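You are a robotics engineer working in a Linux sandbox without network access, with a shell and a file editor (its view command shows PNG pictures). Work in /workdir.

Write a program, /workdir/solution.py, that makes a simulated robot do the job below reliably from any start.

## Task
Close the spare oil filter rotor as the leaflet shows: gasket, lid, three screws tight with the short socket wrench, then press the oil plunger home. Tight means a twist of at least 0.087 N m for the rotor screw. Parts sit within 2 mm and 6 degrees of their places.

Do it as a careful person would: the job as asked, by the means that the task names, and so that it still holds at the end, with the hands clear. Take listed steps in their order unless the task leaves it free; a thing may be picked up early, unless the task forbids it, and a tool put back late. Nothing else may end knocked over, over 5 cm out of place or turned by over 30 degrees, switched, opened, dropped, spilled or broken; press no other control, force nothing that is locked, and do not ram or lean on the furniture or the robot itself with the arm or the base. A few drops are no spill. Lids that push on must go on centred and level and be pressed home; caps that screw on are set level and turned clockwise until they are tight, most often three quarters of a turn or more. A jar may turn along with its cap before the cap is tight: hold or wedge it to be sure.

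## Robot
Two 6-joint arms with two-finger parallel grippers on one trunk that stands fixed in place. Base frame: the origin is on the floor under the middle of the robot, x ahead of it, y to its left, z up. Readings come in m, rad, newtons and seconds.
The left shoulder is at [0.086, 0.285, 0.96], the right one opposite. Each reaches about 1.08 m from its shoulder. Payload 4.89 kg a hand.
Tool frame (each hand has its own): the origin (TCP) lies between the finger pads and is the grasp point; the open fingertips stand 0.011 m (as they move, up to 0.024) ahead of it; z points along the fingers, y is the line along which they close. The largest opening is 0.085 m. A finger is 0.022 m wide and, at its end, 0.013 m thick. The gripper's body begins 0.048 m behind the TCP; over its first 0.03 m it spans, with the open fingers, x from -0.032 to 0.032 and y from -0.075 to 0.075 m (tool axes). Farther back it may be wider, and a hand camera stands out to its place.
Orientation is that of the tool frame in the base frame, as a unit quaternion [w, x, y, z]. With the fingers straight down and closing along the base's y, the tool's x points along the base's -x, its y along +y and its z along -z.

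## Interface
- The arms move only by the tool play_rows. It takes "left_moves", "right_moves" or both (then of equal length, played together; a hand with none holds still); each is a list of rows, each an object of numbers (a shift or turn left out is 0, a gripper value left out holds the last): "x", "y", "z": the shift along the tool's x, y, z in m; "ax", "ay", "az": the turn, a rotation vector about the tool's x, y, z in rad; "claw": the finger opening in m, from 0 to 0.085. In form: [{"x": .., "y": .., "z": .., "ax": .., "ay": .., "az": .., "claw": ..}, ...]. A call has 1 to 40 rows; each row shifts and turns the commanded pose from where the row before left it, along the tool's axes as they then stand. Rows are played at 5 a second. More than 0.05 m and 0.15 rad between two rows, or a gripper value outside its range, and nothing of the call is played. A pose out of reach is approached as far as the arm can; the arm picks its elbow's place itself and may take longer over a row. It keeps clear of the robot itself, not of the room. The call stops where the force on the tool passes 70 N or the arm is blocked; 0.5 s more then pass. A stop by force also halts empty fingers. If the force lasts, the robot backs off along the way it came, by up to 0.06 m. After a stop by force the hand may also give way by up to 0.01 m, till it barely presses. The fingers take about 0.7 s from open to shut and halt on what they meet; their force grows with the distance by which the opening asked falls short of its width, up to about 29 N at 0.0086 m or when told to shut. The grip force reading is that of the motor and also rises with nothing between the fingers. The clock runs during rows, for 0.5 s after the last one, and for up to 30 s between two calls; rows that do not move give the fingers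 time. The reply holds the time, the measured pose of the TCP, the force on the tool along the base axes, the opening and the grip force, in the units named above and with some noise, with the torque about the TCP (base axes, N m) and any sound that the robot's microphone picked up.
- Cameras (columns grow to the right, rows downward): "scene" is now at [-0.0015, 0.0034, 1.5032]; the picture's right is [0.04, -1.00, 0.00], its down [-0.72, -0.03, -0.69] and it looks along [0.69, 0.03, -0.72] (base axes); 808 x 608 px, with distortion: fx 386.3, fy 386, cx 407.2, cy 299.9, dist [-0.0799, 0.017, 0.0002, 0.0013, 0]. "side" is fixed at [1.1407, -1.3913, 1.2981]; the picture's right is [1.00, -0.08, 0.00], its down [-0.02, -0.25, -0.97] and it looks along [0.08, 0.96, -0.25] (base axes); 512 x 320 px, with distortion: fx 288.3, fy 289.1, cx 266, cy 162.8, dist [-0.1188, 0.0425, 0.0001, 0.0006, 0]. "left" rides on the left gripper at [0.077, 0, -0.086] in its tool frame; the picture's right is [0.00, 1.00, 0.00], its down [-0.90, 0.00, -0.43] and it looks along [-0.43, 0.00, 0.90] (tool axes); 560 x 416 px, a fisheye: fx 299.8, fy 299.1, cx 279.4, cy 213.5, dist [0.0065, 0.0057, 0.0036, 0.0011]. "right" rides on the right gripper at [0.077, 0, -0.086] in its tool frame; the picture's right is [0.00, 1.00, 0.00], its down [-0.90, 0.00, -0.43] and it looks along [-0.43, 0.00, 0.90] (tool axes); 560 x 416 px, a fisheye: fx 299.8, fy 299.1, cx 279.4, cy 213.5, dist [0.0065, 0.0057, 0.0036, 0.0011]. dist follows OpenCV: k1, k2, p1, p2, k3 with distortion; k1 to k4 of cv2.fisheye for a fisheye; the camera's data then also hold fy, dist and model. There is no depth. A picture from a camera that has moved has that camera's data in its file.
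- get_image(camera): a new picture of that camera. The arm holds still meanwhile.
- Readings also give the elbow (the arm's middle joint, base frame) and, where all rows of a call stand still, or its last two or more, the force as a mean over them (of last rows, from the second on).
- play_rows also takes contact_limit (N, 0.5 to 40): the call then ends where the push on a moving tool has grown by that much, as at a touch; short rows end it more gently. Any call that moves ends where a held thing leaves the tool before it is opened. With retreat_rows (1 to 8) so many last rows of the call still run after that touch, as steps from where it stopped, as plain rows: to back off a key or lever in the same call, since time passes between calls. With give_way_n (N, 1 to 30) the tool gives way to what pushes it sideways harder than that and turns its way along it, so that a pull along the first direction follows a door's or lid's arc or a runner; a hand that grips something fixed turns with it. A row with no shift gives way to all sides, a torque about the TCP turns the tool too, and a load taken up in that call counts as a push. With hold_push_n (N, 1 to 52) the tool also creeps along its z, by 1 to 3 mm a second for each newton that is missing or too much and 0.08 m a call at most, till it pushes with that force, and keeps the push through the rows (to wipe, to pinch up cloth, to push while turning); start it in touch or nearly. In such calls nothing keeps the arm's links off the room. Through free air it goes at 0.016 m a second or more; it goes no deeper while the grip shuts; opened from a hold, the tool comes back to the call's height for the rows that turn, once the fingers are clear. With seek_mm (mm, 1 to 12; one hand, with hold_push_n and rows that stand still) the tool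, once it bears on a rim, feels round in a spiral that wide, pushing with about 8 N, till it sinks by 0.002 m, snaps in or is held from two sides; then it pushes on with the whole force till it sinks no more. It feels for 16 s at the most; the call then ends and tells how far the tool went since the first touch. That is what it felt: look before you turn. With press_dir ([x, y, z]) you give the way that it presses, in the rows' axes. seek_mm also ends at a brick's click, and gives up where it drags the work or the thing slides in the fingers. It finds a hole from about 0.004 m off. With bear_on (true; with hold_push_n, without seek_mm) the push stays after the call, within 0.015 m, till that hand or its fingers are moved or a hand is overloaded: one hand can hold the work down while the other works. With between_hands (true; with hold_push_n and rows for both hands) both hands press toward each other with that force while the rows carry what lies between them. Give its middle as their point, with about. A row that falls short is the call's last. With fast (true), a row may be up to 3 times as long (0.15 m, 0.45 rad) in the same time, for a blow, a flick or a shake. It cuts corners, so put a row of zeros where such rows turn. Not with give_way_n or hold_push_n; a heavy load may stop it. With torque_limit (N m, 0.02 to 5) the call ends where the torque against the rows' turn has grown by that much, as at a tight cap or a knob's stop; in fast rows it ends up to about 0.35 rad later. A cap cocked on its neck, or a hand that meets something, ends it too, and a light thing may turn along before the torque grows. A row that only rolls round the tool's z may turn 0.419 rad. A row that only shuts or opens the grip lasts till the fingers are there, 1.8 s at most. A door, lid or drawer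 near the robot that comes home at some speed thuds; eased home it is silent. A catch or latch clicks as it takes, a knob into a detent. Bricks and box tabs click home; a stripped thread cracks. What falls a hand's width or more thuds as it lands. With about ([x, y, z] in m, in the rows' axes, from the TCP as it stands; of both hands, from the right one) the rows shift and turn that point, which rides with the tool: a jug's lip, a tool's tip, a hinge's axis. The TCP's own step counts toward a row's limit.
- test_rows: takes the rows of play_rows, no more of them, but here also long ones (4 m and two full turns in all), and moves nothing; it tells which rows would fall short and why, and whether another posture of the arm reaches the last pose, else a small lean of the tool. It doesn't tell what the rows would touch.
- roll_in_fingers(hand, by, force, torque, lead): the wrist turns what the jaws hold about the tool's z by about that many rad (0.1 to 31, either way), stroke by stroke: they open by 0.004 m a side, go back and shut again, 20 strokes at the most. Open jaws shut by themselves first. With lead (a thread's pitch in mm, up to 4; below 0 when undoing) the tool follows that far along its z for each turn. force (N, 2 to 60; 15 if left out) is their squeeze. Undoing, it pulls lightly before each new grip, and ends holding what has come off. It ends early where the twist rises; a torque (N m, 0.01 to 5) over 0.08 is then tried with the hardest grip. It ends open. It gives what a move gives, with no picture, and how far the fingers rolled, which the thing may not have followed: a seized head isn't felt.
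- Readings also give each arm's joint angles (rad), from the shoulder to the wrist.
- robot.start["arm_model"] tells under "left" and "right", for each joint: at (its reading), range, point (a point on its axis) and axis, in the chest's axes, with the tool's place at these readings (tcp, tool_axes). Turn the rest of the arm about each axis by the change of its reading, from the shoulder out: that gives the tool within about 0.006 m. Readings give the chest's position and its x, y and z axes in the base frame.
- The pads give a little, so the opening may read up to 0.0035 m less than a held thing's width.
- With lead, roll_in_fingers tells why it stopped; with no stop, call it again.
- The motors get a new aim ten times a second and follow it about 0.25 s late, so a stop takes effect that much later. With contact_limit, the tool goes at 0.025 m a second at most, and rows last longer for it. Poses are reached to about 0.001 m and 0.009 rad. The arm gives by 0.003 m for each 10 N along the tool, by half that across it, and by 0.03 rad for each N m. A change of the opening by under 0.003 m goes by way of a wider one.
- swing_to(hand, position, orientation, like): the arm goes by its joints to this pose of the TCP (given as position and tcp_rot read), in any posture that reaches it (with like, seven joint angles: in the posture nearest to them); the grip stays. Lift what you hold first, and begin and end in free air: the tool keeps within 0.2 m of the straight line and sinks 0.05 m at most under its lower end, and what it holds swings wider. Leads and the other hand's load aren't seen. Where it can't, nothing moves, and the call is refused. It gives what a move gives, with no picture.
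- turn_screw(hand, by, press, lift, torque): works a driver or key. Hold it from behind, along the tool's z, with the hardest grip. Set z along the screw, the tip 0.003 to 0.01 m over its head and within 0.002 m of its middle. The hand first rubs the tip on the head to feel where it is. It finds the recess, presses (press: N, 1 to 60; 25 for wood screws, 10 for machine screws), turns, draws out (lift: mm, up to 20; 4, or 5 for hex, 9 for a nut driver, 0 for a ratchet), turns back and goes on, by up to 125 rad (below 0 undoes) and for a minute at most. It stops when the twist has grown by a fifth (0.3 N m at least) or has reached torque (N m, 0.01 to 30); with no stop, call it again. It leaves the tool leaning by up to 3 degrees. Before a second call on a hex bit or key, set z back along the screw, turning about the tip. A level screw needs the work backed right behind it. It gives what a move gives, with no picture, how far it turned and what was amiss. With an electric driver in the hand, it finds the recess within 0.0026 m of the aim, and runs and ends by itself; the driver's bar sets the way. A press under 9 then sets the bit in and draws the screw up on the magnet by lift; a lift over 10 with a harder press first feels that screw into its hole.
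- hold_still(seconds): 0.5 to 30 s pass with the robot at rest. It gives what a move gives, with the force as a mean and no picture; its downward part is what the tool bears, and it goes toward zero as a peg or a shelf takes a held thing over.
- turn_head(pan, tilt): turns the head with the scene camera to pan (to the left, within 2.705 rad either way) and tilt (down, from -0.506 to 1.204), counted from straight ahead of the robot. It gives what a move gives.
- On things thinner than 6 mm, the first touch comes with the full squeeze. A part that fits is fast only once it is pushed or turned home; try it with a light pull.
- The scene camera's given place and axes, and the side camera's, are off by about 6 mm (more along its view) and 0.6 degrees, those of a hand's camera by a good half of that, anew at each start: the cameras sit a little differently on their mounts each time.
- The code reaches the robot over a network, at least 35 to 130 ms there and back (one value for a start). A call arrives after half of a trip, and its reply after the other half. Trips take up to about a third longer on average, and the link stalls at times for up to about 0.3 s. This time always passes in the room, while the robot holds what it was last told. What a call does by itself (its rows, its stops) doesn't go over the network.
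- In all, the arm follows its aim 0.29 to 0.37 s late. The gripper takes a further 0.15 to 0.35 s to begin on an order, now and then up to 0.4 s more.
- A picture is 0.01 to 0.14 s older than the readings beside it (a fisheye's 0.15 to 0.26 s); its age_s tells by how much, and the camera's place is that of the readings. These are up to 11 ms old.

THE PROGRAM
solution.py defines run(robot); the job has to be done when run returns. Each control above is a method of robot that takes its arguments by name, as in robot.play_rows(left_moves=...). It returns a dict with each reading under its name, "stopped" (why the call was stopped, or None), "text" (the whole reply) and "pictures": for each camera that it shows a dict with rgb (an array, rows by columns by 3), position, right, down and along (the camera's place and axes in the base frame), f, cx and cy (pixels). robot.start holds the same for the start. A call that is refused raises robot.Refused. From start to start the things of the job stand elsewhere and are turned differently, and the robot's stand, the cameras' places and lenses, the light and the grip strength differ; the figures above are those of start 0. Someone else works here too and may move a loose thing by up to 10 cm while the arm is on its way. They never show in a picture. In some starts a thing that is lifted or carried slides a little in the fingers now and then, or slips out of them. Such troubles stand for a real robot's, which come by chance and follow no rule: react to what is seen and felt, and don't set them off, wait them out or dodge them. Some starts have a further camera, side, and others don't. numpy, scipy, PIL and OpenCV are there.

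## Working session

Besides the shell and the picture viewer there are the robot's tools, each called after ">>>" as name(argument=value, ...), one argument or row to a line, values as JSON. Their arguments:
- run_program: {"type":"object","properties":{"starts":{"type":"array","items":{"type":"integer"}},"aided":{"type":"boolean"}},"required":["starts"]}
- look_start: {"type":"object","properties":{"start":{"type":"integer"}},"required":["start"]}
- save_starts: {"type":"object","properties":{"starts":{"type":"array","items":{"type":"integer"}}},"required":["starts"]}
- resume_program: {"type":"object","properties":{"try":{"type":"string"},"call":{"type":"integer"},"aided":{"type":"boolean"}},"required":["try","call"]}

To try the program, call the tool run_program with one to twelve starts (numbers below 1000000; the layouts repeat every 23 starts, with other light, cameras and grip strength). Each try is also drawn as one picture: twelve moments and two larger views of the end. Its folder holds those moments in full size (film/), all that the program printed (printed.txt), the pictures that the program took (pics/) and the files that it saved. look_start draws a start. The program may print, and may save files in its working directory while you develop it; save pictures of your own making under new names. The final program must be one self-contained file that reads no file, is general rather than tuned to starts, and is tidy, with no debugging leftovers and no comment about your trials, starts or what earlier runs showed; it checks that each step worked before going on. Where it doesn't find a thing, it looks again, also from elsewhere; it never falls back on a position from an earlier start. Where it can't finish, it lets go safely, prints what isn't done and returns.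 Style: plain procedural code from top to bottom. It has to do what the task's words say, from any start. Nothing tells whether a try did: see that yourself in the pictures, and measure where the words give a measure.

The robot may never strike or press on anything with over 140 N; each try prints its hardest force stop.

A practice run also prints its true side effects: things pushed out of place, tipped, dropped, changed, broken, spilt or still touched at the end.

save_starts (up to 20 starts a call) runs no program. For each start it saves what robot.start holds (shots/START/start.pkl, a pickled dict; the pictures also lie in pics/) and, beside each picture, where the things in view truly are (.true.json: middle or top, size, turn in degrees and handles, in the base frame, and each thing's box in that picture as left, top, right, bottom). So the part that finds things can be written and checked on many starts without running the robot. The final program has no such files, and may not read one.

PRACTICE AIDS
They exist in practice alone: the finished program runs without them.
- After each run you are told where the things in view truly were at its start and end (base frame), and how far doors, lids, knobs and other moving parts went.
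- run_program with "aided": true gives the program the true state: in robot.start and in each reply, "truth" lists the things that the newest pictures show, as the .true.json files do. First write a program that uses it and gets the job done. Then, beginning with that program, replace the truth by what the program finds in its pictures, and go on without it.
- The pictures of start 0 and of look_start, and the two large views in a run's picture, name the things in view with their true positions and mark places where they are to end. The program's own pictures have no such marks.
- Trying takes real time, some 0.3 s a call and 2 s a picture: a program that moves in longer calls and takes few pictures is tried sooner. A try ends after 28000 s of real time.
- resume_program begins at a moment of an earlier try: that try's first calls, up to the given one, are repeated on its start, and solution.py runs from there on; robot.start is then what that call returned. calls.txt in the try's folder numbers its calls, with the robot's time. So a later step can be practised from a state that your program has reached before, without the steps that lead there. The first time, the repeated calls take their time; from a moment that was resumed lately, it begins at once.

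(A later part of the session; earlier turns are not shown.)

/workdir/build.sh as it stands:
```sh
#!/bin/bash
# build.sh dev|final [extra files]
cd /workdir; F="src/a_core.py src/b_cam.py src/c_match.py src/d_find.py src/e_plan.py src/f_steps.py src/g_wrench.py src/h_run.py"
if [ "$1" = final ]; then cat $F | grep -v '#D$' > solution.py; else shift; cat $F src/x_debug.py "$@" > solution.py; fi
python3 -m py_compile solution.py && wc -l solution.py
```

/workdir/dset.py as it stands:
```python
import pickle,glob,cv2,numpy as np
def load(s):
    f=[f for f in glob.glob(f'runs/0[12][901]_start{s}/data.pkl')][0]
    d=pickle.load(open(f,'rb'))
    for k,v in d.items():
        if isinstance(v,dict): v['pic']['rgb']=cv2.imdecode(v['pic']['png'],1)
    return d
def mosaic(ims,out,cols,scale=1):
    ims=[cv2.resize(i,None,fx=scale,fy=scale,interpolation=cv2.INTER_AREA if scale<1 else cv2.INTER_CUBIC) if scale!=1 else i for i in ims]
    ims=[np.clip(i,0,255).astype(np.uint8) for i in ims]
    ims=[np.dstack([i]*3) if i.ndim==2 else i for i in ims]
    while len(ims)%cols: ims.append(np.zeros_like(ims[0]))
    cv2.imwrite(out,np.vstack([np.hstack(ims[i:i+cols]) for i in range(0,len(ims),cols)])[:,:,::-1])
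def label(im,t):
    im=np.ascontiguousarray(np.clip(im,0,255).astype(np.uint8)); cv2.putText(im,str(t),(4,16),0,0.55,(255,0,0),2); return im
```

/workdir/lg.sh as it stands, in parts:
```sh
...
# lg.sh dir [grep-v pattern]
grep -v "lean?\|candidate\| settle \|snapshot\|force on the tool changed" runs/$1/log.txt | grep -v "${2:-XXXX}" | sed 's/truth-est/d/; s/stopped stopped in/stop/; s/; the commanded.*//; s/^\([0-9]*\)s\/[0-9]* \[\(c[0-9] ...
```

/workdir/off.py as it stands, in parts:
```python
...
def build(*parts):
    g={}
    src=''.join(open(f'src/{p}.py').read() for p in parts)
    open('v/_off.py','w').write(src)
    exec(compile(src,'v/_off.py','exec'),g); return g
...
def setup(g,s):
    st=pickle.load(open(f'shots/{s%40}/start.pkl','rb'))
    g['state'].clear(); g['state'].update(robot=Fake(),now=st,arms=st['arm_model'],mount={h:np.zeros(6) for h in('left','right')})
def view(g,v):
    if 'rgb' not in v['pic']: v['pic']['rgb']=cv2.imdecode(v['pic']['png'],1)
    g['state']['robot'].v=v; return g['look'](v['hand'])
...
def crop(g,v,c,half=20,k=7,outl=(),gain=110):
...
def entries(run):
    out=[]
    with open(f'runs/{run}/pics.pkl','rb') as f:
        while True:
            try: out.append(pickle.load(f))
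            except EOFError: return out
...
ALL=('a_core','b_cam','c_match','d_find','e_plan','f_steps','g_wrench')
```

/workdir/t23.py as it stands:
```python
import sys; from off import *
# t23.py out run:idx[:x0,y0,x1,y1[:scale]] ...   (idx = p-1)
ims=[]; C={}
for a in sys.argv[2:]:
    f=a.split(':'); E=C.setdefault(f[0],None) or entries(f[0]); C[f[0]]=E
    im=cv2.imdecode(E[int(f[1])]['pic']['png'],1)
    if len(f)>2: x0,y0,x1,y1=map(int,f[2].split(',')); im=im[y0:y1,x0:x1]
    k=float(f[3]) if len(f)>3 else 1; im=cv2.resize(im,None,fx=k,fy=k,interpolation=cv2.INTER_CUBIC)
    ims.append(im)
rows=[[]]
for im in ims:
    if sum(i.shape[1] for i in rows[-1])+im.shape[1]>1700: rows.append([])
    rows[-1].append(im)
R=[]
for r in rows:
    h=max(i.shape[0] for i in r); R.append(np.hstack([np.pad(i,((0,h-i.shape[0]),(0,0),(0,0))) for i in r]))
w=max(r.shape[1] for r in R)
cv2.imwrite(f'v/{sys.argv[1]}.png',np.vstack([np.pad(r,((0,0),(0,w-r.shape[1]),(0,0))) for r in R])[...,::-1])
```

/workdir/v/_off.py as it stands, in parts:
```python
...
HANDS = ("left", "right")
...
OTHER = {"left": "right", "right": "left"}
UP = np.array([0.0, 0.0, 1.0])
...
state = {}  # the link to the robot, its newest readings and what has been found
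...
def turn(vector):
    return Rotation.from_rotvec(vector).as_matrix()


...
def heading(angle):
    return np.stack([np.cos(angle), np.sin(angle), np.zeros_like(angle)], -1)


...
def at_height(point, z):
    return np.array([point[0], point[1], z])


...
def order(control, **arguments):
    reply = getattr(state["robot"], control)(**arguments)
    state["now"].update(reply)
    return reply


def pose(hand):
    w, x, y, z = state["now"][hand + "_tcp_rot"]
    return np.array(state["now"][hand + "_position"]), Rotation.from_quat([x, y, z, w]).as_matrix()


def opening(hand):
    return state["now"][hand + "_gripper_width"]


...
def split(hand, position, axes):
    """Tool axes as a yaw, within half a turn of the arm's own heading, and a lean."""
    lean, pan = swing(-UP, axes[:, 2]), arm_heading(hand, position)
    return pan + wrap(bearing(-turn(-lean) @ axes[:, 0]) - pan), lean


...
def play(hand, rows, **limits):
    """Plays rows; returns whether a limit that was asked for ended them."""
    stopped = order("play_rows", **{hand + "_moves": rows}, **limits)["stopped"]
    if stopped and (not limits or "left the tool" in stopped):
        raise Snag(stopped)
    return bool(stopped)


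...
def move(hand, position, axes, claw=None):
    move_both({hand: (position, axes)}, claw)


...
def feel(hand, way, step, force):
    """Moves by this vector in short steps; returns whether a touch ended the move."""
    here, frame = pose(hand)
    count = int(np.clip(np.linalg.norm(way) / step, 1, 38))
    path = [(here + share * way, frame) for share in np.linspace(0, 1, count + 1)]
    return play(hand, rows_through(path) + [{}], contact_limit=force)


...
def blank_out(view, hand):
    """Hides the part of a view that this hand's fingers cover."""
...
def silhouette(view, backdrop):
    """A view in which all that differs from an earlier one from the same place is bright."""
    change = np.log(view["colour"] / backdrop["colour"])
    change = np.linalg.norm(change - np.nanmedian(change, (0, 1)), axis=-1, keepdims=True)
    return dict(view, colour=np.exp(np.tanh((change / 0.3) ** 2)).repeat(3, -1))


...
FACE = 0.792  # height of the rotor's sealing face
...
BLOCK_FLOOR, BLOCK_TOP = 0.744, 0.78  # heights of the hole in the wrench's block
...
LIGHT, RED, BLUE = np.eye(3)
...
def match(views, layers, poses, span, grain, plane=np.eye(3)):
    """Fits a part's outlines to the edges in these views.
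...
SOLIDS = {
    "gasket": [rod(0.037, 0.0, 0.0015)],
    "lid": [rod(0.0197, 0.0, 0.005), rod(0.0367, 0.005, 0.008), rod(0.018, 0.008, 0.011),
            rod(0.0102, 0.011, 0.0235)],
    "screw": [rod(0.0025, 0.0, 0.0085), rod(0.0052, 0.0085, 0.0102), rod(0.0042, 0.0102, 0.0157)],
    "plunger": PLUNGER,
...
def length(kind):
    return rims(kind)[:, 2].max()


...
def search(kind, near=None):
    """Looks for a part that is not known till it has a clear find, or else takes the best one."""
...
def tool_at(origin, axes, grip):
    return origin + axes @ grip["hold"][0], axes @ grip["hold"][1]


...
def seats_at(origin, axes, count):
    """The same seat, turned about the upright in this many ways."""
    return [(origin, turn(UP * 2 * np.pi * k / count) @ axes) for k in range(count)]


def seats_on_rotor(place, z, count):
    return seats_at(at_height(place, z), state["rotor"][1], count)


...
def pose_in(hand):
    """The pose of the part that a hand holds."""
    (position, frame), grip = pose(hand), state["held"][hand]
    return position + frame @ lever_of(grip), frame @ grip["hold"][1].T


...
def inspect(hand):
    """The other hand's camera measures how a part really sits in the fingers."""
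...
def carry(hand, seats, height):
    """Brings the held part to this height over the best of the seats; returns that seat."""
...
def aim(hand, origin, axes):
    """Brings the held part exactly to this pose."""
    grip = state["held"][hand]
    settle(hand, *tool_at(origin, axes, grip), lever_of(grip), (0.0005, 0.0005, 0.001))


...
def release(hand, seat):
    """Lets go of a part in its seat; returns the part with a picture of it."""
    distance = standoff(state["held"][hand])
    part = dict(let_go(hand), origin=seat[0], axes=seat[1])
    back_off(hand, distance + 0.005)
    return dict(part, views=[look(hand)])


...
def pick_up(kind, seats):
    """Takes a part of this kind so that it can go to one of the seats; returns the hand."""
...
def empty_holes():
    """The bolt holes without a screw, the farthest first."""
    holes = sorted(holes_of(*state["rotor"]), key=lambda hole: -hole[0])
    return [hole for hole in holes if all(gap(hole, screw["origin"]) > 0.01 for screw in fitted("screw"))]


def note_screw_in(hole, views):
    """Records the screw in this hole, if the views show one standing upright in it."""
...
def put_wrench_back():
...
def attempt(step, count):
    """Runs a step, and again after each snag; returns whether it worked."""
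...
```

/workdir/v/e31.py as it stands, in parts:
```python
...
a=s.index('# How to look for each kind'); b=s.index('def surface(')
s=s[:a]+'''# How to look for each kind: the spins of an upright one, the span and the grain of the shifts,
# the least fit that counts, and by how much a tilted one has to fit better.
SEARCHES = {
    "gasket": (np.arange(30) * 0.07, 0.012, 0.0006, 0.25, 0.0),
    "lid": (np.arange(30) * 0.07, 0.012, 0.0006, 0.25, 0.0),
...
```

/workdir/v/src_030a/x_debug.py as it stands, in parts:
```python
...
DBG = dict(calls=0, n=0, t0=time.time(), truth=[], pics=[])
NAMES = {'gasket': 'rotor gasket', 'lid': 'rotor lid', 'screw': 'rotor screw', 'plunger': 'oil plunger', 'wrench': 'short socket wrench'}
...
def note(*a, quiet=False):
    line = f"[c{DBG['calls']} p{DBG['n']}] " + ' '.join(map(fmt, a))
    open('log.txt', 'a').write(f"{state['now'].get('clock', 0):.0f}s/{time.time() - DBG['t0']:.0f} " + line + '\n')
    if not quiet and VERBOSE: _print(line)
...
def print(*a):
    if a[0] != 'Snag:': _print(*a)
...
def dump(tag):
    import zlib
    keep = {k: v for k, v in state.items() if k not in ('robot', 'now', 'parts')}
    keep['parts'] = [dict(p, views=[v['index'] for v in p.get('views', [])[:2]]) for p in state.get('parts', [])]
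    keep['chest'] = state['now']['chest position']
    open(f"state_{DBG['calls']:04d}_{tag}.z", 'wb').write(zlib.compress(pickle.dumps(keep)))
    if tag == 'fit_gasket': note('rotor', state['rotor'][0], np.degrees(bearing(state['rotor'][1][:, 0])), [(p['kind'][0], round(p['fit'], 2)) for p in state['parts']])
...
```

```bash
cd /workdir; cat > src/x_e3.py <<'E'


def truth_of(hand, tag):
    order('get_image', camera=hand); o, A = pose_in(hand); kind = state['held'][hand]['kind']
    T = [t for t in DBG['truth'] if t['name'] == NAMES[kind]]; c = o + A[:, 2] * length(kind) / 2
    if T:
        t = min(T, key=lambda t: np.linalg.norm(c - t['centre'])); note('   truth', tag, (t['centre'] - c) * 1e3, 'tilt', t['tilt'], 'w', round(opening(hand) * 1e3, 1))
def extra():
    return [l[:200] for l in state['now']['text'].split('\n') if not any(l.startswith(k) for k in ('clock', 'left_', 'right_', 'chest', 'head'))]
def run(robot):
    state.update(robot=robot, now=dict(robot.start), arms=robot.start["arm_model"], held={}, misses=[], mount={hand: np.zeros(6) for hand in HANDS})
    state["last seen"] = {}
    rng = np.random.default_rng(int(robot.start['pictures']['scene']['rgb'].sum()) % 100000)
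    attempt(study_bench, 2); attempt(fit_gasket, 3); attempt(fit_lid, 4); dump('lid')
    def screws():
        seats = [seats_on_rotor(hole, FACE, 24) for hole in empty_holes()]
        hand = pick_up('screw', seats); seat = carry(hand, seats, 0.02)
        for k in range(3):
            off = 0.0016 * heading(rng.random() * 7)
            aim(hand, seat[0] + off + 0.008 * UP, seat[1]); t = state['now']['clock']
            note('start', (pose_in(hand)[0] - seat[0]) * 1e3)
            play(hand, [{}] * 3, hold_push_n=5, seek_mm=2.5)
            note('SEEK', (pose_in(hand)[0] - seat[0]) * 1e3, round(state['now']['clock'] - t), np.array(state['now'][hand + '_wrist_force']), extra()); truth_of(hand, 'after seek')
            s = feel(hand, 0.007 * UP, 0.001, 3.0); note('pull', s, (pose_in(hand)[0] - seat[0]) * 1e3); truth_of(hand, 'after pull')
            if s: break
        else:
            aim(hand, seat[0] + 0.008 * UP, seat[1]); play(hand, [{}] * 3, hold_push_n=5, seek_mm=2.5); note('SEEK', (pose_in(hand)[0] - seat[0]) * 1e3, extra())
        screw = release(hand, seat); note_screw_in(screw['origin'], screw['views'])
    def wrench():
        hand = pick_up('wrench', []); inspect(hand); origin, axes = state['block']
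        seats = [seats_at(at_height(origin, BLOCK_FLOOR), axes, 2)[:1]]; seat = carry(hand, seats, 0.054)
        for k in range(5):
            off = 0.0005 * k * heading(rng.random() * 7)
            aim(hand, seat[0] + off + 0.04 * UP, seat[1])
            note('start', (pose_in(hand)[0] - seat[0]) * 1e3)
            for j in range(4):
                t = state['now']['clock']; play(hand, [{}] * 3, hold_push_n=8, seek_mm=3)
                note('SEEK', (pose_in(hand)[0] - seat[0]) * 1e3, round(state['now']['clock'] - t), np.array(state['now'][hand + '_wrist_force']), extra())
                if pose_in(hand)[0][2] - seat[0][2] < 0.004: break
            truth_of(hand, 'after seek')
            p, R = pose(hand); move(hand, at_height(p, tool_at(*seat, state['held'][hand])[0][2] + 0.05), R)
        put_wrench_back()
    try:
        attempt(wrench, 1)
        for _ in range(3): attempt(screws, 1)
    except Exception: note('CRASH', traceback.format_exc())
E
./build.sh dev src/x_e3.py
```

```text
1818 solution.py
```

>>> run_program(
  starts=[69,70,76],
  aided=true,
)

```text
start 69: the program ran to its end; ended at 1227 s after 695 calls; force stops 0; side effects: none; picture: runs/031_start69/film.png
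truly, at the start (base frame, m): rotor gasket middle [0.675, 0.23, 0.753], turned -65.0 degrees; rotor lid middle [0.83, 0.254, 0.752], turned -74.0 degrees; rotor screw middle [0.613, 0.144, 0.748], turned -158.0 degrees; rotor screw middle [0.764, -0.12, 0.748], turned 34.0 degrees; rotor screw middle [0.627, 0.026, 0.748], turned 7.0 degrees; oil plunger middle [0.747, -0.076, 0.751], turned -95.0 degrees; short socket wrench middle [0.8, -0.13, 0.807], turned 0.0 degrees; clogged air filter middle [0.79, -0.355, 0.775], turned -90.0 degrees; oil filter leaflet middle [0.957, -0.039, 0.873], turned -94.0 degrees
truly, at the end (base frame, m): rotor gasket middle [0.735, 0.07, 0.793], turned 31.0 degrees; rotor lid middle [0.735, 0.07, 0.8], turned -90.0 degrees; rotor screw middle [0.763, 0.07, 0.8], turned 166.0 degrees; rotor screw middle [0.764, -0.12, 0.748], turned 34.0 degrees; rotor screw middle [0.721, 0.094, 0.8], turned -31.0 degrees; oil plunger middle [0.747, -0.076, 0.751], turned -95.0 degrees; wing nut middle [0.735, -0.52, 0.851], turned -90.0 degrees; air cleaner cover middle [0.735, -0.52, 0.814], turned -90.0 degrees; short socket wrench middle [0.8, -0.129, 0.807], turned 4.0 degrees; clogged air filter middle [0.79, -0.355, 0.775], turned -90.0 degrees; oil filter leaflet middle [0.957, -0.039, 0.873], turned -94.0 degrees; red scrap tray middle [0.735, -0.705, 0.756], turned -90.0 degrees; air cleaner leaflet middle [0.976, -0.52, 0.873], turned -90.0 degrees

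start 70: the program ran to its end; ended at 475 s after 256 calls; force stops 0; side effects: none; picture: runs/031_start70/film.png
truly, at the start (base frame, m): rotor gasket middle [0.725, 0.23, 0.753], turned -65.0 degrees; rotor lid middle [0.837, 0.197, 0.752], turned 107.0 degrees; rotor screw middle [0.722, -0.229, 0.748], turned -81.0 degrees; rotor screw middle [0.674, 0.038, 0.748], turned 143.0 degrees; rotor screw middle [0.674, 0.155, 0.748], turned -30.0 degrees; oil plunger middle [0.802, -0.216, 0.751], turned -108.0 degrees; short socket wrench middle [0.85, -0.13, 0.807], turned 0.0 degrees; clogged air filter middle [0.84, -0.355, 0.775], turned -90.0 degrees
truly, at the end (base frame, m): rotor gasket middle [0.785, 0.069, 0.793], turned 30.0 degrees; rotor lid middle [0.785, 0.07, 0.8], turned 150.0 degrees; rotor screw middle [0.771, 0.046, 0.8], turned -74.0 degrees; rotor screw middle [0.771, 0.094, 0.8], turned 75.0 degrees; rotor screw middle [0.813, 0.07, 0.8], turned -75.0 degrees; oil plunger middle [0.802, -0.216, 0.751], turned -108.0 degrees; short socket wrench middle [0.85, -0.13, 0.807], turned 5.0 degrees; wing nut middle [0.785, -0.52, 0.851], turned -90.0 degrees; oil filter leaflet middle [1.026, 0.07, 0.873], turned -90.0 degrees; air cleaner cover middle [0.785, -0.52, 0.814], turned -90.0 degrees; clogged air filter middle [0.84, -0.355, 0.775], turned -90.0 degrees; red scrap tray middle [0.785, -0.705, 0.756], turned -90.0 degrees; air cleaner leaflet middle [1.026, -0.52, 0.873], turned -90.0 degrees

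start 76: the program ran to its end; ended at 408 s after 234 calls; force stops 0; side effects: none; picture: runs/031_start76/film.png
truly, at the start (base frame, m): rotor gasket middle [0.675, 0.08, 0.753], turned -65.0 degrees; rotor lid middle [0.813, 0.156, 0.752], turned -149.0 degrees; rotor screw middle [0.617, -0.036, 0.748], turned 2.0 degrees; rotor screw middle [0.706, -0.135, 0.756], turned 106.0 degrees; oil plunger middle [0.651, -0.427, 0.751], turned -85.0 degrees; short socket wrench middle [0.8, -0.28, 0.807], turned 0.0 degrees; clogged air filter middle [0.79, -0.505, 0.775], turned -90.0 degrees; wing nut middle [0.735, -0.67, 0.851], turned -90.0 degrees
truly, at the end (base frame, m): rotor gasket middle [0.735, -0.08, 0.793], turned 32.0 degrees; rotor lid middle [0.735, -0.079, 0.8], turned -90.0 degrees; rotor screw middle [0.763, -0.08, 0.8], turned 16.0 degrees; rotor screw middle [0.721, -0.104, 0.8], turned 105.0 degrees; rotor screw middle [0.721, -0.056, 0.8], turned -90.0 degrees; oil plunger middle [0.651, -0.427, 0.751], turned -85.0 degrees; short socket wrench middle [0.8, -0.28, 0.807], turned 2.0 degrees; oil filter leaflet middle [0.976, -0.08, 0.873], turned -90.0 degrees; clogged air filter middle [0.79, -0.505, 0.775], turned -90.0 degrees
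```

```bash
cd /workdir; for s in 70 76; do echo == $s; grep "start \|SEEK\|truth \|pull\|SNAG\|in hole\|CRASH" runs/031_start$s/log.txt | grep -v check | cut -d' ' -f4- | cut -c1-230; done
```

```text
== 70
start [-0.33,-0.43,40.49]
SEEK [0.44,-1.43,-2.01] 8 [-0.4,-0.5,0.7] ["right joints allow a turn about the tool's z of: [4.363, -1.571]", 'the right tool went since the first touch: [0.0009, -0.0012, -0.036]', 'stopped in row 3 (right hand): it sank and bea
   truth after seek [-0.53,0.8,2.01] tilt 0 w 8.8
start [-0.28,0.49,40.59]
SEEK [1.34,-1.37,-2.0] 8 [-0.2,-0.1,0.6] ["right joints allow a turn about the tool's z of: [4.363, -1.571]", 'the right tool went since the first touch: [0.0011, -0.0014, -0.036]', 'stopped in row 3 (right hand): it sank and bear
   truth after seek [0.1,0.55,2.0] tilt 0 w 8.8
start [-1.15,-0.45,40.0]
SEEK [1.09,-2.05,-2.1] 8 [-0.4,-0.4,1.5] ["right joints allow a turn about the tool's z of: [4.363, -1.571]", 'the right tool went since the first touch: [0.0021, -0.0016, -0.036]', 'stopped in row 3 (right hand): it sank and bear
   truth after seek [0.09,1.33,2.1] tilt 0 w 8.8
start [0.59,0.95,40.2]
SEEK [0.09,-1.75,26.02] 6 [0.6,0.2,0.4] ["right joints allow a turn about the tool's z of: [4.363, -1.571]", 'the right tool went since the first touch: [-0.002, -0.0021, -0.008]', 'stopped in row 3 (right hand): it sank and bears
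SEEK [0.81,-1.31,-2.11] 7 [-0.8,0.4,1.5] ["right joints allow a turn about the tool's z of: [4.363, -1.571]", 'the right tool went since the first touch: [0.0019, -0.0005, -0.028]', 'stopped in row 3 (right hand): it sank and bear
   truth after seek [0.01,0.77,2.11] tilt 0 w 8.8
start [1.85,0.37,39.89]
SEEK [0.14,-2.22,26.0] 6 [-0.7,0.1,0.3] ["right joints allow a turn about the tool's z of: [4.363, -1.571]", 'the right tool went since the first touch: [-0.0024, -0.0024, -0.0079]', 'stopped in row 3 (right hand): it sank and bea
SEEK [1.03,-1.35,-2.2] 7 [-0.1,-0.7,0.0] ["right joints allow a turn about the tool's z of: [4.363, -1.571]", 'the right tool went since the first touch: [0.0024, 0.0009, -0.028]', 'stopped in row 3 (right hand): it sank and bears
   truth after seek [-0.21,0.63,2.2] tilt 0 w 8.8
start [-1.92,0.56,8.2]
SEEK [-0.54,-0.37,0.0] 9 [0.7,0.5,0.5] ["left joints allow a turn about the tool's z of: [2.967, -2.967]", 'the left tool went since the first touch: [0.0012, -0.0012, -0.005]', 'stopped in row 3 (left hand): it sank and bears aga
   truth after seek [1.34,-0.44,0.15] tilt 0 w 8.0
pull True [-0.44,-0.37,0.2]
   truth after pull [1.24,-0.44,-0.05] tilt 0 w 8.0
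in hole? [0.18,0.2] 0.57 0.73
start [1.89,0.71,7.6]
SEEK [1.16,-0.14,0.11] 6 [0.3,-0.8,1.3] ["right joints allow a turn about the tool's z of: [3.316, -2.618]", 'the right tool went since the first touch: [-0.0004, -0.0007, -0.005]', 'stopped in row 3 (right hand): it sank and bear
   truth after seek [-0.57,-0.44,0.05] tilt 0 w 8.1
pull True [1.26,-0.14,0.31]
   truth after pull [-0.67,-0.44,-0.15] tilt 0 w 8.1
in hole? [-1.04,-0.52] 0.41 0.43
start [0.99,0.8,7.8]
SEEK [0.13,-0.15,0.0] 6 [1.1,-0.2,0.9] ["left joints allow a turn about the tool's z of: [2.443, -3.491]", 'the left tool went since the first touch: [-0.0002, 0.0, -0.0001]', 'stopped in row 3 (left hand): it sank and bears again
   truth after seek [0.68,-0.82,0.15] tilt 0 w 8.2
pull True [0.13,-0.15,0.1]
   truth after pull [0.68,-0.82,0.05] tilt 0 w 8.2
in hole? [0.26,-0.07] 0.55 0.75
== 76
start [0.4,-0.22,40.11]
SEEK [-1.05,1.01,27.22] 5 [0.8,-0.3,0.5] ["right joints allow a turn about the tool's z of: [4.538, -1.396]", 'the right tool went since the first touch: [-0.0009, 0.0017, -0.0079]', 'stopped in row 3 (right hand): it sank and bea
SEEK [-0.38,0.11,-0.98] 5 [-0.6,-0.1,-0.2] ["right joints allow a turn about the tool's z of: [4.538, -1.396]", 'the right tool went since the first touch: [0.0008, -0.001, -0.028]', 'stopped in row 3 (right hand): it sank and bea
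   truth after seek [-0.07,-0.9,0.99] tilt 1 w 9.3
start [-0.48,-0.69,39.81]
SEEK [-0.51,1.28,27.22] 5 [-0.1,-1.4,1.1] ["right joints allow a turn about the tool's z of: [4.538, -1.396]", 'the right tool went since the first touch: [-0.0004, 0.0027, -0.0079]', 'stopped in row 3 (right hand): it sank and be
SEEK [0.64,0.57,-0.78] 5 [-0.4,-0.7,0.2] ["right joints allow a turn about the tool's z of: [4.538, -1.396]", 'the right tool went since the first touch: [0.0014, -0.0006, -0.028]', 'stopped in row 3 (right hand): it sank and bear
   truth after seek [0.08,-0.55,0.78] tilt 1 w 9.3
start [0.34,1.38,40.11]
SEEK [-0.33,0.65,-0.87] 9 [1.5,0.6,0.3] ["right joints allow a turn about the tool's z of: [4.538, -1.396]", 'the right tool went since the first touch: [-0.0025, -0.0018, 0.0001]', 'stopped in row 3 (right hand): it sank and bear
   truth after seek [-0.33,-1.03,0.89] tilt 2 w 9.3
start [1.25,0.77,40.21]
SEEK [-0.43,0.22,-0.89] 7 [-0.1,-0.1,0.9] ["right joints allow a turn about the tool's z of: [4.538, -1.396]", 'the right tool went since the first touch: [-0.0014, -0.0004, -0.028]', 'stopped in row 3 (right hand): it sank and be
   truth after seek [0.25,-0.93,0.89] tilt 0 w 9.3
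start [-0.89,0.91,40.11]
SEEK [0.21,0.77,-0.89] 7 [0.4,0.0,1.3] ["right joints allow a turn about the tool's z of: [4.538, -1.396]", 'the right tool went since the first touch: [0.0006, -0.001, -0.0359]', 'stopped in row 3 (right hand): it sank and bears 
   truth after seek [-0.67,-0.6,0.9] tilt 1 w 9.3
start [-1.52,-1.33,7.1]
SEEK [0.27,-0.29,-0.1] 8 [0.1,-0.3,0.2] ["right joints allow a turn about the tool's z of: [2.967, -2.967]", 'the right tool went since the first touch: [0.0022, 0.0011, -0.0049]', 'stopped in row 3 (right hand): it sank and bears
   truth after seek [-0.75,-0.19,0.25] tilt 0 w 8.0
pull True [0.27,-0.29,-0.1]
   truth after pull [-0.75,-0.19,0.25] tilt 0 w 8.0
in hole? [-0.59,-0.21] 0.51 0.46
start [-1.59,-0.43,8.2]
SEEK [-0.76,-0.64,-0.2] 7 [0.8,0.6,0.6] ["left joints allow a turn about the tool's z of: [2.967, -3.142]", 'the left tool went since the first touch: [0.0007, 0.0001, -0.0049]', 'stopped in row 3 (left hand): it sank and bears ag
   truth after seek [0.34,-0.2,0.35] tilt 0 w 7.8
pull True [-0.76,-0.64,-0.2]
   truth after pull [0.34,-0.2,0.35] tilt 0 w 7.8
in hole? [0.12,-0.67] 0.58 0.78
start [1.1,0.83,8.1]
SEEK [0.66,0.63,-0.3] 6 [-0.9,-0.3,0.5] ["right joints allow a turn about the tool's z of: [3.491, -2.443]", 'the right tool went since the first touch: [-0.0001, -0.0001, -0.0001]', 'stopped in row 3 (right hand): it sank and bea
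   truth after seek [-1.0,-0.88,0.45] tilt 0 w 8.0
pull True [0.66,0.63,-0.3]
   truth after pull [-1.0,-0.88,0.45] tilt 0 w 8.0
in hole? [-0.69,-0.54] 0.4 0.52
```

```bash
cd /workdir; grep -v "candidate\|lean?\|settle\|stopped stop" runs/031_start69/log.txt | cut -d' ' -f2- | sed 's/\["[a-z]* joints allow[^"]*", //; s/truth-est/d/' | cut -c1-170 | sed -n '/done fit_lid/,$p' | head -90; grep -h "SEEK" runs/031_*/log.txt | sed 's/.*stopped in/stopped in/' | sort | uniq -c
```

```text
[c96 p28] done fit_lid
[c96 p28] plan wrench right fit room 7.0 tool [-0.0,-1.0,0.0] [0.0,0.0,-1.0]
[c100 p29] still_there wrench [-1.2,0.72] 0.35
[c100 p29] check wrench before d [-0.66,0.23,0.0] tilt 0 yaw 0.0 90.0 [0.8,-0.13,0.807]
[c104 p29] shut wrench 8.7 [-0.43,0.16,0.4]
[c111 p31] inspect wrench [-1.95,0.05,10.07] -4.027 0.26
[c111 p31] check wrench inspected d [2.61,1.06,-0.47] tilt 45 yaw -82.0 -3.1 [0.729,-0.021,0.912]
[c115 p31] start [-0.31,0.21,39.84]
[c116 p31] SEEK [-1.93,1.65,29.84] 7 [0.1,-0.5,0.5] 'the right tool went since the first touch: [-0.0018, 0.0034, -0.0072]', 'stopped in row 3 (right hand): it sank and b
[c117 p31] SEEK [-0.68,1.15,1.65] 8 [-0.3,-0.4,0.5] 'the right tool went since the first touch: [0.0014, -0.0046, -0.0281]', 'stopped in row 3 (right hand): it sank and b
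[c118 p32]    truth after seek [-0.29,2.88,-1.62] tilt 2 w 9.2
[c120 p32] start [0.75,0.67,39.93]
[c121 p32] SEEK [-1.07,1.22,1.65] 11 [0.3,0.2,1.4] 'the right tool went since the first touch: [-0.0011, -0.0013, -0.0356]', 'stopped in row 3 (right hand): it sank and b
[c122 p33]    truth after seek [-0.15,2.72,-1.63] tilt 3 w 9.2
[c127 p33] start [-0.02,-1.04,39.65]
[c128 p33] SEEK [-0.96,-1.59,30.19] 8 [0.1,-0.2,-0.3] 'the right tool went since the first touch: [-0.001, 0.0016, -0.0079]', 'stopped in row 3 (right hand): it sank and 
[c129 p33] SEEK [-0.84,-2.5,17.08] 6 [-1.2,-0.5,0.6] 'the right tool went since the first touch: [0.0015, -0.0026, -0.0129]', 'stopped in row 3 (right hand): it sank and 
[c130 p33] SEEK [-0.7,-2.42,1.77] 8 [-0.3,0.1,-0.3] 'the right tool went since the first touch: [-0.0006, -0.0022, -0.0151]', 'stopped in row 3 (right hand): it sank and 
[c131 p34]    truth after seek [-0.62,6.91,-1.76] tilt 3 w 8.7
[c133 p34] start [0.57,1.94,39.93]
[c134 p34] SEEK [-0.09,1.28,37.81] 18 [1.7,1.1,6.8] 'the right tool went since the first touch: [-0.0015, -0.0012, 0.0]']
[c135 p34] SEEK [-1.72,-1.86,29.65] 5 [-0.9,-0.2,0.1] 'the right tool went since the first touch: [0.0011, -0.0026, -0.0082]', 'stopped in row 3 (right hand): it sank and
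[c136 p34] SEEK [-1.43,-2.26,1.97] 8 [-0.4,-0.8,0.8] 'the right tool went since the first touch: [0.0009, -0.0026, -0.0278]', 'stopped in row 3 (right hand): it sank and 
[c137 p35]    truth after seek [0.03,6.28,-1.93] tilt 3 w 8.7
[c140 p35] start [1.76,0.34,39.93]
[c141 p35] SEEK [-0.49,-2.26,1.66] 9 [-1.1,-1.1,0.9] 'the right tool went since the first touch: [-0.0029, -0.0046, -0.0361]', 'stopped in row 3 (right hand): it sank and
[c142 p36]    truth after seek [-0.47,5.94,-1.64] tilt 3 w 8.7
[c153 p39] mouth [-0.47,0.42,36.0] 1.042
[c161 p39] touch wrench [0.0,0.0] [-0.2,-0.16,38.05]
[c165 p39] touch wrench [0.75,0.25] [0.27,0.73,37.85]
[c167 p39] touch wrench [0.75,-0.5] [1.0,-0.66,38.15]
[c169 p39] touch wrench [-1.0,0.5] [-0.49,0.06,37.85]
[c173 p39] touch wrench [-0.25,-1.25] [0.13,-1.07,37.61]
[c176 p39] touch wrench [1.0,0.5] [1.86,1.14,38.05]
[c180 p39] touch wrench [-0.75,1.0] [-0.1,0.84,37.85]
[c188 p41] inspect wrench [-2.72,0.0,2.35] 4.0271 0.38
[c188 p41] check wrench inspected d [-0.89,-0.77,0.2] tilt 45 yaw -85.0 0.0 [0.734,-0.025,0.918]
[c194 p41] touch wrench [0.0,0.0] [-0.92,1.36,-1.01]
[c197 p42] hub [0.9,0.73,0.0] 0.3597
[c197 p42] check wrench set d [-0.47,0.85,0.0] tilt 0 yaw 4.0 90.0 [0.8,-0.129,0.807]
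[c197 p42] done wrench
[c197 p42] plan screw left fit room 28.3 tool [-0.97,0.26,0.0] [0.0,0.0,-1.0]
[c197 p42] plan screw left fit room 28.8 tool [-0.87,0.5,0.0] [0.0,0.0,-1.0]
[c197 p42] plan screw right fit room 4.9 tool [-0.88,0.0,-0.48] [0.48,0.0,-0.88]
[c201 p43] still_there screw [0.14,-0.47] 0.65
[c201 p43] check screw before d [-0.63,-0.45,0.15] tilt 0 yaw -158.0 0.0 [0.613,0.144,0.748]
[c205 p43] shut screw 9.2 [-0.05,-0.66,0.2]
[c208 p43] shut screw 7.8 [-0.36,0.68,0.4]
[c212 p43] start [0.23,-1.28,7.7]
[c213 p43] SEEK [0.14,-0.11,-0.4] 7 [-0.3,0.9,0.7] 'the left tool went since the first touch: [-0.0002, 0.0001, -0.0001]', 'stopped in row 3 (left hand): it sank and bear
[c214 p44]    truth after seek [-0.8,0.08,0.55] tilt 0 w 7.8
[c215 p44] pull True [0.14,-0.11,-0.4]
[c216 p45]    truth after pull [-0.8,0.08,0.55] tilt 0 w 7.8
[c219 p46] in hole? [0.43,-0.09] 0.61 0.74
[c219 p46] check screw set d [-0.71,-0.01,0.15] tilt 0 yaw 166.0 0.0 [0.763,0.07,0.8]
[c219 p46] done screws
[c219 p46] plan screw left fit room 28.8 tool [-0.87,0.5,0.0] [0.0,0.0,-1.0]
[c219 p46] plan screw right fit room 4.9 tool [-0.88,0.0,-0.48] [0.48,0.0,-0.88]
[c223 p47] still_there screw [0.58,-0.16] 0.66
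[c223 p47] check screw before d [-0.48,-0.12,0.15] tilt 0 yaw 7.0 0.0 [0.627,0.026,0.748]
[c228 p47] shut screw 9.2 [-0.01,-0.37,0.4]
[c232 p47] shut screw 8.0 [0.28,-0.12,0.2]
[c237 p47] start [-1.2,-1.43,8.0]
[c238 p47] SEEK [0.02,-0.45,0.71] 6 [0.6,-0.3,0.9] 'the left tool went since the first touch: [0.0005, 0.001, -0.0049]', 'stopped in row 3 (left hand): it sank and bears 
[c239 p48]    truth after seek [-0.67,0.12,-0.56] tilt 0 w 8.0
[c240 p48] pull True [0.02,-0.45,0.71]
[c241 p49]    truth after pull [-0.67,0.12,-0.56] tilt 0 w 8.0
[c244 p50] in hole? [-0.09,-0.09] 0.54 0.68
[c244 p50] check screw set d [-0.75,-0.33,0.15] tilt 0 yaw -31.0 0.0 [0.721,0.094,0.8]
[c244 p50] done screws
[c244 p50] plan screw right fit room 4.9 tool [-0.88,0.0,-0.48] [0.48,0.0,-0.88]
[c248 p51] still_there screw [2.41,5.1] 0.22
[c248 p51] check screw before d [-0.52,0.52,0.15] tilt 0 yaw 34.0 0.0 [0.764,-0.12,0.748]
[c308 p74] search screw [0.7648,-0.1197,0.74] [0.0,0.0,1.0] 0.4592 False
[c308 p74] check screw found d [-0.76,-0.33,0.15] tilt 0 yaw 34.0 0.0 [0.764,-0.12,0.748]
[c308 p74] plan screw right fit room 4.7 tool [-0.88,0.0,-0.48] [0.48,0.0,-0.88]
[c311 p75] still_there screw [1.85,2.76] 0.18
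[c311 p75] check screw before d [-0.76,-0.33,0.15] tilt 0 yaw 34.0 0.0 [0.764,-0.12,0.748]
[c362 p95] search screw [0.7649,-0.1195,0.74] [0.0,0.0,1.0] 0.482 False
[c362 p95] check screw found d [-0.86,-0.52,0.15] tilt 0 yaw 34.0 0.0 [0.764,-0.12,0.748]
[c362 p95] plan screw right fit room 4.6 tool [-0.88,0.0,-0.48] [0.48,0.0,-0.88]
[c365 p96] still_there screw [-0.19,-0.9] 0.18
[c365 p96] check screw before d [-0.86,-0.52,0.15] tilt 0 yaw 34.0 0.0 [0.764,-0.12,0.748]
[c416 p116] search screw [0.765,-0.1195,0.74] [0.0,0.0,1.0] 0.4896 False
[c416 p116] check screw found d [-1.0,-0.53,0.15] tilt 0 yaw 34.0 0.0 [0.764,-0.12,0.748]
[c416 p116] plan screw right fit room 4.5 tool [-0.88,0.0,-0.48] [0.48,0.0,-0.88]
[c419 p117] still_there screw [-0.31,-0.9] 0.22
[c419 p117] check screw before d [-1.0,-0.53,0.15] tilt 0 yaw 34.0 0.0 [0.764,-0.12,0.748]
[c470 p137] search screw [0.7649,-0.1195,0.74] [0.0,0.0,1.0] 0.4825 False
[c470 p137] check screw found d [-0.91,-0.53,0.15] tilt 0 yaw 34.0 0.0 [0.764,-0.12,0.748]
      1 279s/367 [c134 p34] SEEK [-0.09,1.28,37.81] 18 [1.7,1.1,6.8] ["right joints allow a turn about the tool's z of: [4.363, -1.571]", 'the right tool went since the first touch: [-0.0015, -0.0012, 0.0]']
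      5 stopped in row 3 (left hand): it sank and bears again, or is held from two sides; the commanded pose is now the measured one']
     26 stopped in row 3 (right hand): it sank and bears again, or is held from two sides; the commanded pose is now the measured one']
```

```bash
cd /workdir; python3 t23.py a 031_start69:29 031_start69:30 031_start69:50 031_start69:40
```

```text
(no output)
```

View /workdir/v/a.png

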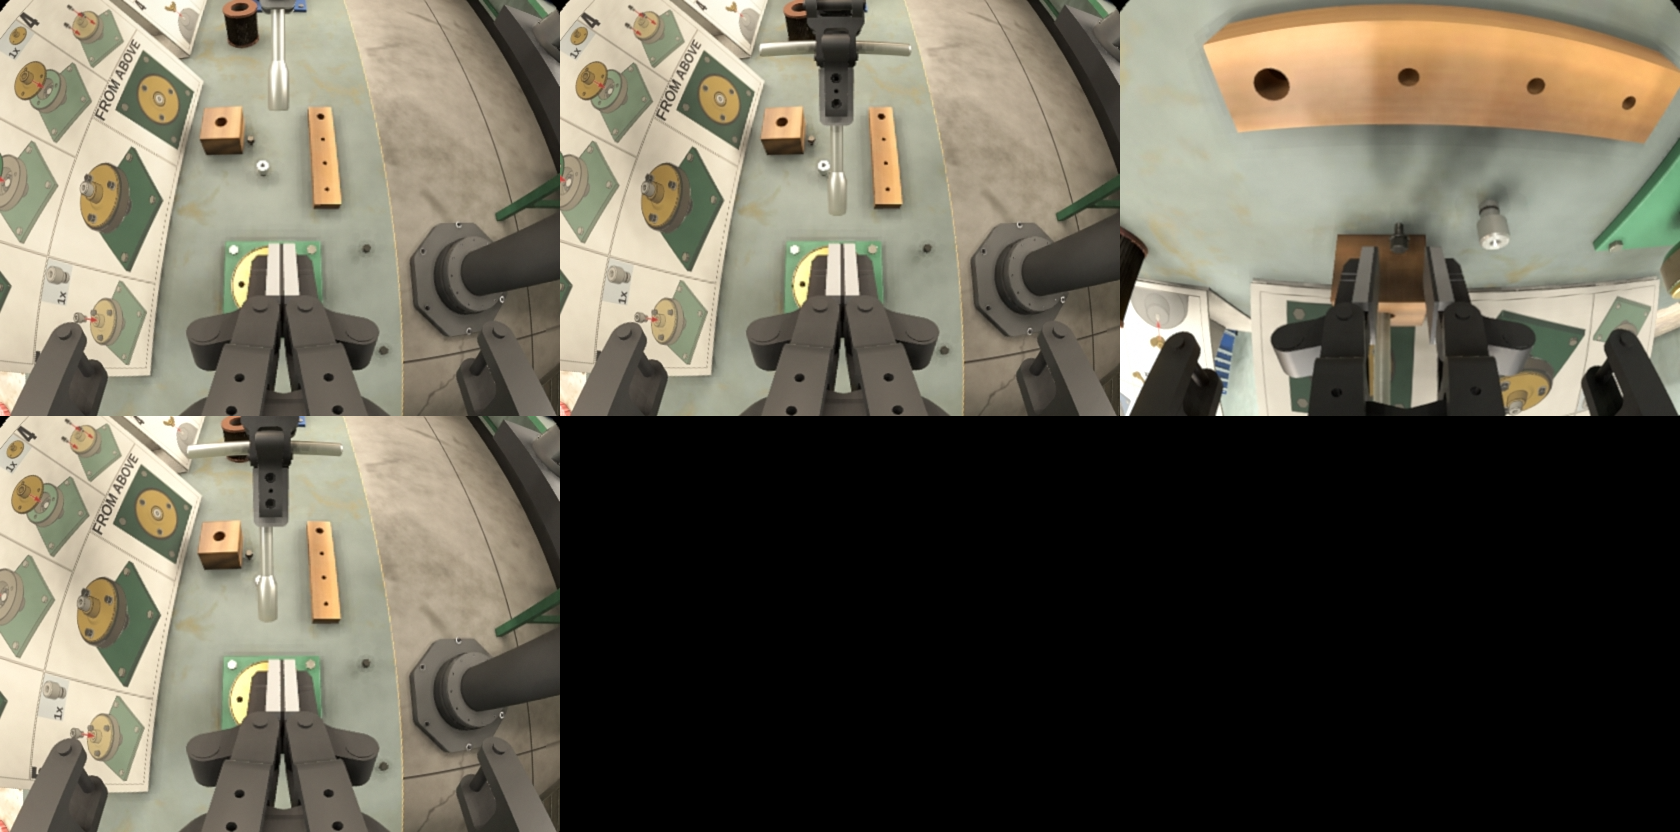

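```bash
cd /workdir; cat > t33.py <<'E'
# replay the inspect fits of a run: shows silhouette and fit
from off import *
import sys,re,zlib
np.set_printoptions(precision=2,suppress=True,linewidth=200)
g=build(*ALL,'h_run'); LOG=[]
for n in ('note','check','snapshot','dump'): g[n]=lambda *a,**k: LOG.append(a)
globals().update({k:v for k,v in g.items() if not k.startswith('__')})
NAMES = {'gasket': 'rotor gasket', 'lid': 'rotor lid', 'screw': 'rotor screw', 'plunger': 'oil plunger', 'wrench': 'short socket wrench'}
ims=[]
for run in sys.argv[1:]:
    E=entries(run); setup(g,int(run.split('start')[1])%23)
    st=pickle.loads(zlib.decompress(open(sorted(glob.glob(f'runs/{run}/state_*.z'))[1],'rb').read())); state['mount']=st['mount']
    for l in open(f'runs/{run}/log.txt'):
        m=re.search(r'p(\d+)\] inspect (\w+) (.*)',l)
        if not m: continue
        i=int(m[1])-1; kind=m[2]; b=view(g,E[i-1]); v=view(g,E[i]); hand=OTHER[E[i]['hand']]; p,R=E[i]['poses'][hand]
        q=Rotation.from_matrix(R).as_quat(); state['now'].update({hand+'_position':p,hand+'_tcp_rot':[q[3],*q[:3]],hand+'_gripper_width':{'wrench':0.0088,'screw':0.008}.get(kind,0.014)})
        state['held']={hand:dict(E[i]['held'][hand])}; s=silhouette(v,b); blank_out(s,hand); plane=E[i]['pose'][1]
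        origin,axes=pose_in(hand); pivot=p+0.016*R[:,2]
        for slack, span, grain in ((0.6, 0.01, 0.0005), (0.09, 0.002, 0.0003), (0.018, 0.001, 0.0002)):
            turns = turn(np.linspace(-slack, slack, 15)[:, None] * R[:, 1])
            poses = [(pivot + each @ (origin - pivot), each @ axes) for each in turns]
            origin, axes, fit = match([s], [(LIGHT, SOLIDS[kind])], poses, span, grain, plane)
        c=origin+axes[:,2]*length(kind)/2; T=[t for t in E[i]['truth'] if t['name']==NAMES[kind]]
        t=min(T,key=lambda t:np.linalg.norm(t['centre']-c)) if T else None
        print(run,i,kind,m[3],'|',(t['centre']-c)*1e3 if t else None)
        half=110 if kind=='wrench' else 30; k=2 if kind=='wrench' else 7
        ims.append(cv2.resize(crop(g,dict(s,colour=s['colour']-0.9),c,half,k,[([(0,SOLIDS[kind])],origin,axes,(0,0,255))]),(440,440)))
ims+= [ims[0]*0]*(-len(ims)%4); cv2.imwrite('v/a.png',np.vstack([np.hstack(ims[i:i+4]) for i in range(0,len(ims),4)]))
E
python3 t33.py 031_start69 030_start56 030_start61 031_start70
```

```text
031_start69 30 wrench [-1.95,0.05,10.07] -4.027 0.26 | [ 2.46  1.1  -0.51]
031_start69 40 wrench [-2.72,0.0,2.35] 4.0271 0.38 | [-0.89 -0.76  0.22]
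030_start56 51 screw [-1.63,0.01,-0.31] 0.5893 0.44 | [-0.91 -0.59 -1.08]
030_start56 53 screw [-0.47,-0.0,0.74] -0.1473 0.36 | [-0.76  0.01 -0.93]
030_start56 57 wrench [-0.29,-0.0,0.76] 0.2947 0.28 | [ 0.47 -0.33  0.37]
030_start56 62 wrench [-0.2,0.0,-0.2] -0.7367 0.24 | [-0.27 -0.48  0.3 ]
030_start56 64 wrench [4.6,-0.02,10.83] 2.5046 0.3 | [-1.47 -0.19  0.46]
030_start61 37 wrench [-1.58,-0.01,10.95] 0.5893 0.38 | [-0.9   0.36 -0.69]
030_start61 42 wrench [-2.41,0.01,0.28] -1.768 0.39 | [-1.09 -0.26  0.65]
031_start70 29 wrench [2.46,-0.01,1.98] 0.7367 0.33 | [ 0.87 -1.82  1.14]
031_start70 39 wrench [-0.82,0.0,-0.39] -0.442 0.32 | [ 0.93 -1.23  1.35]
```

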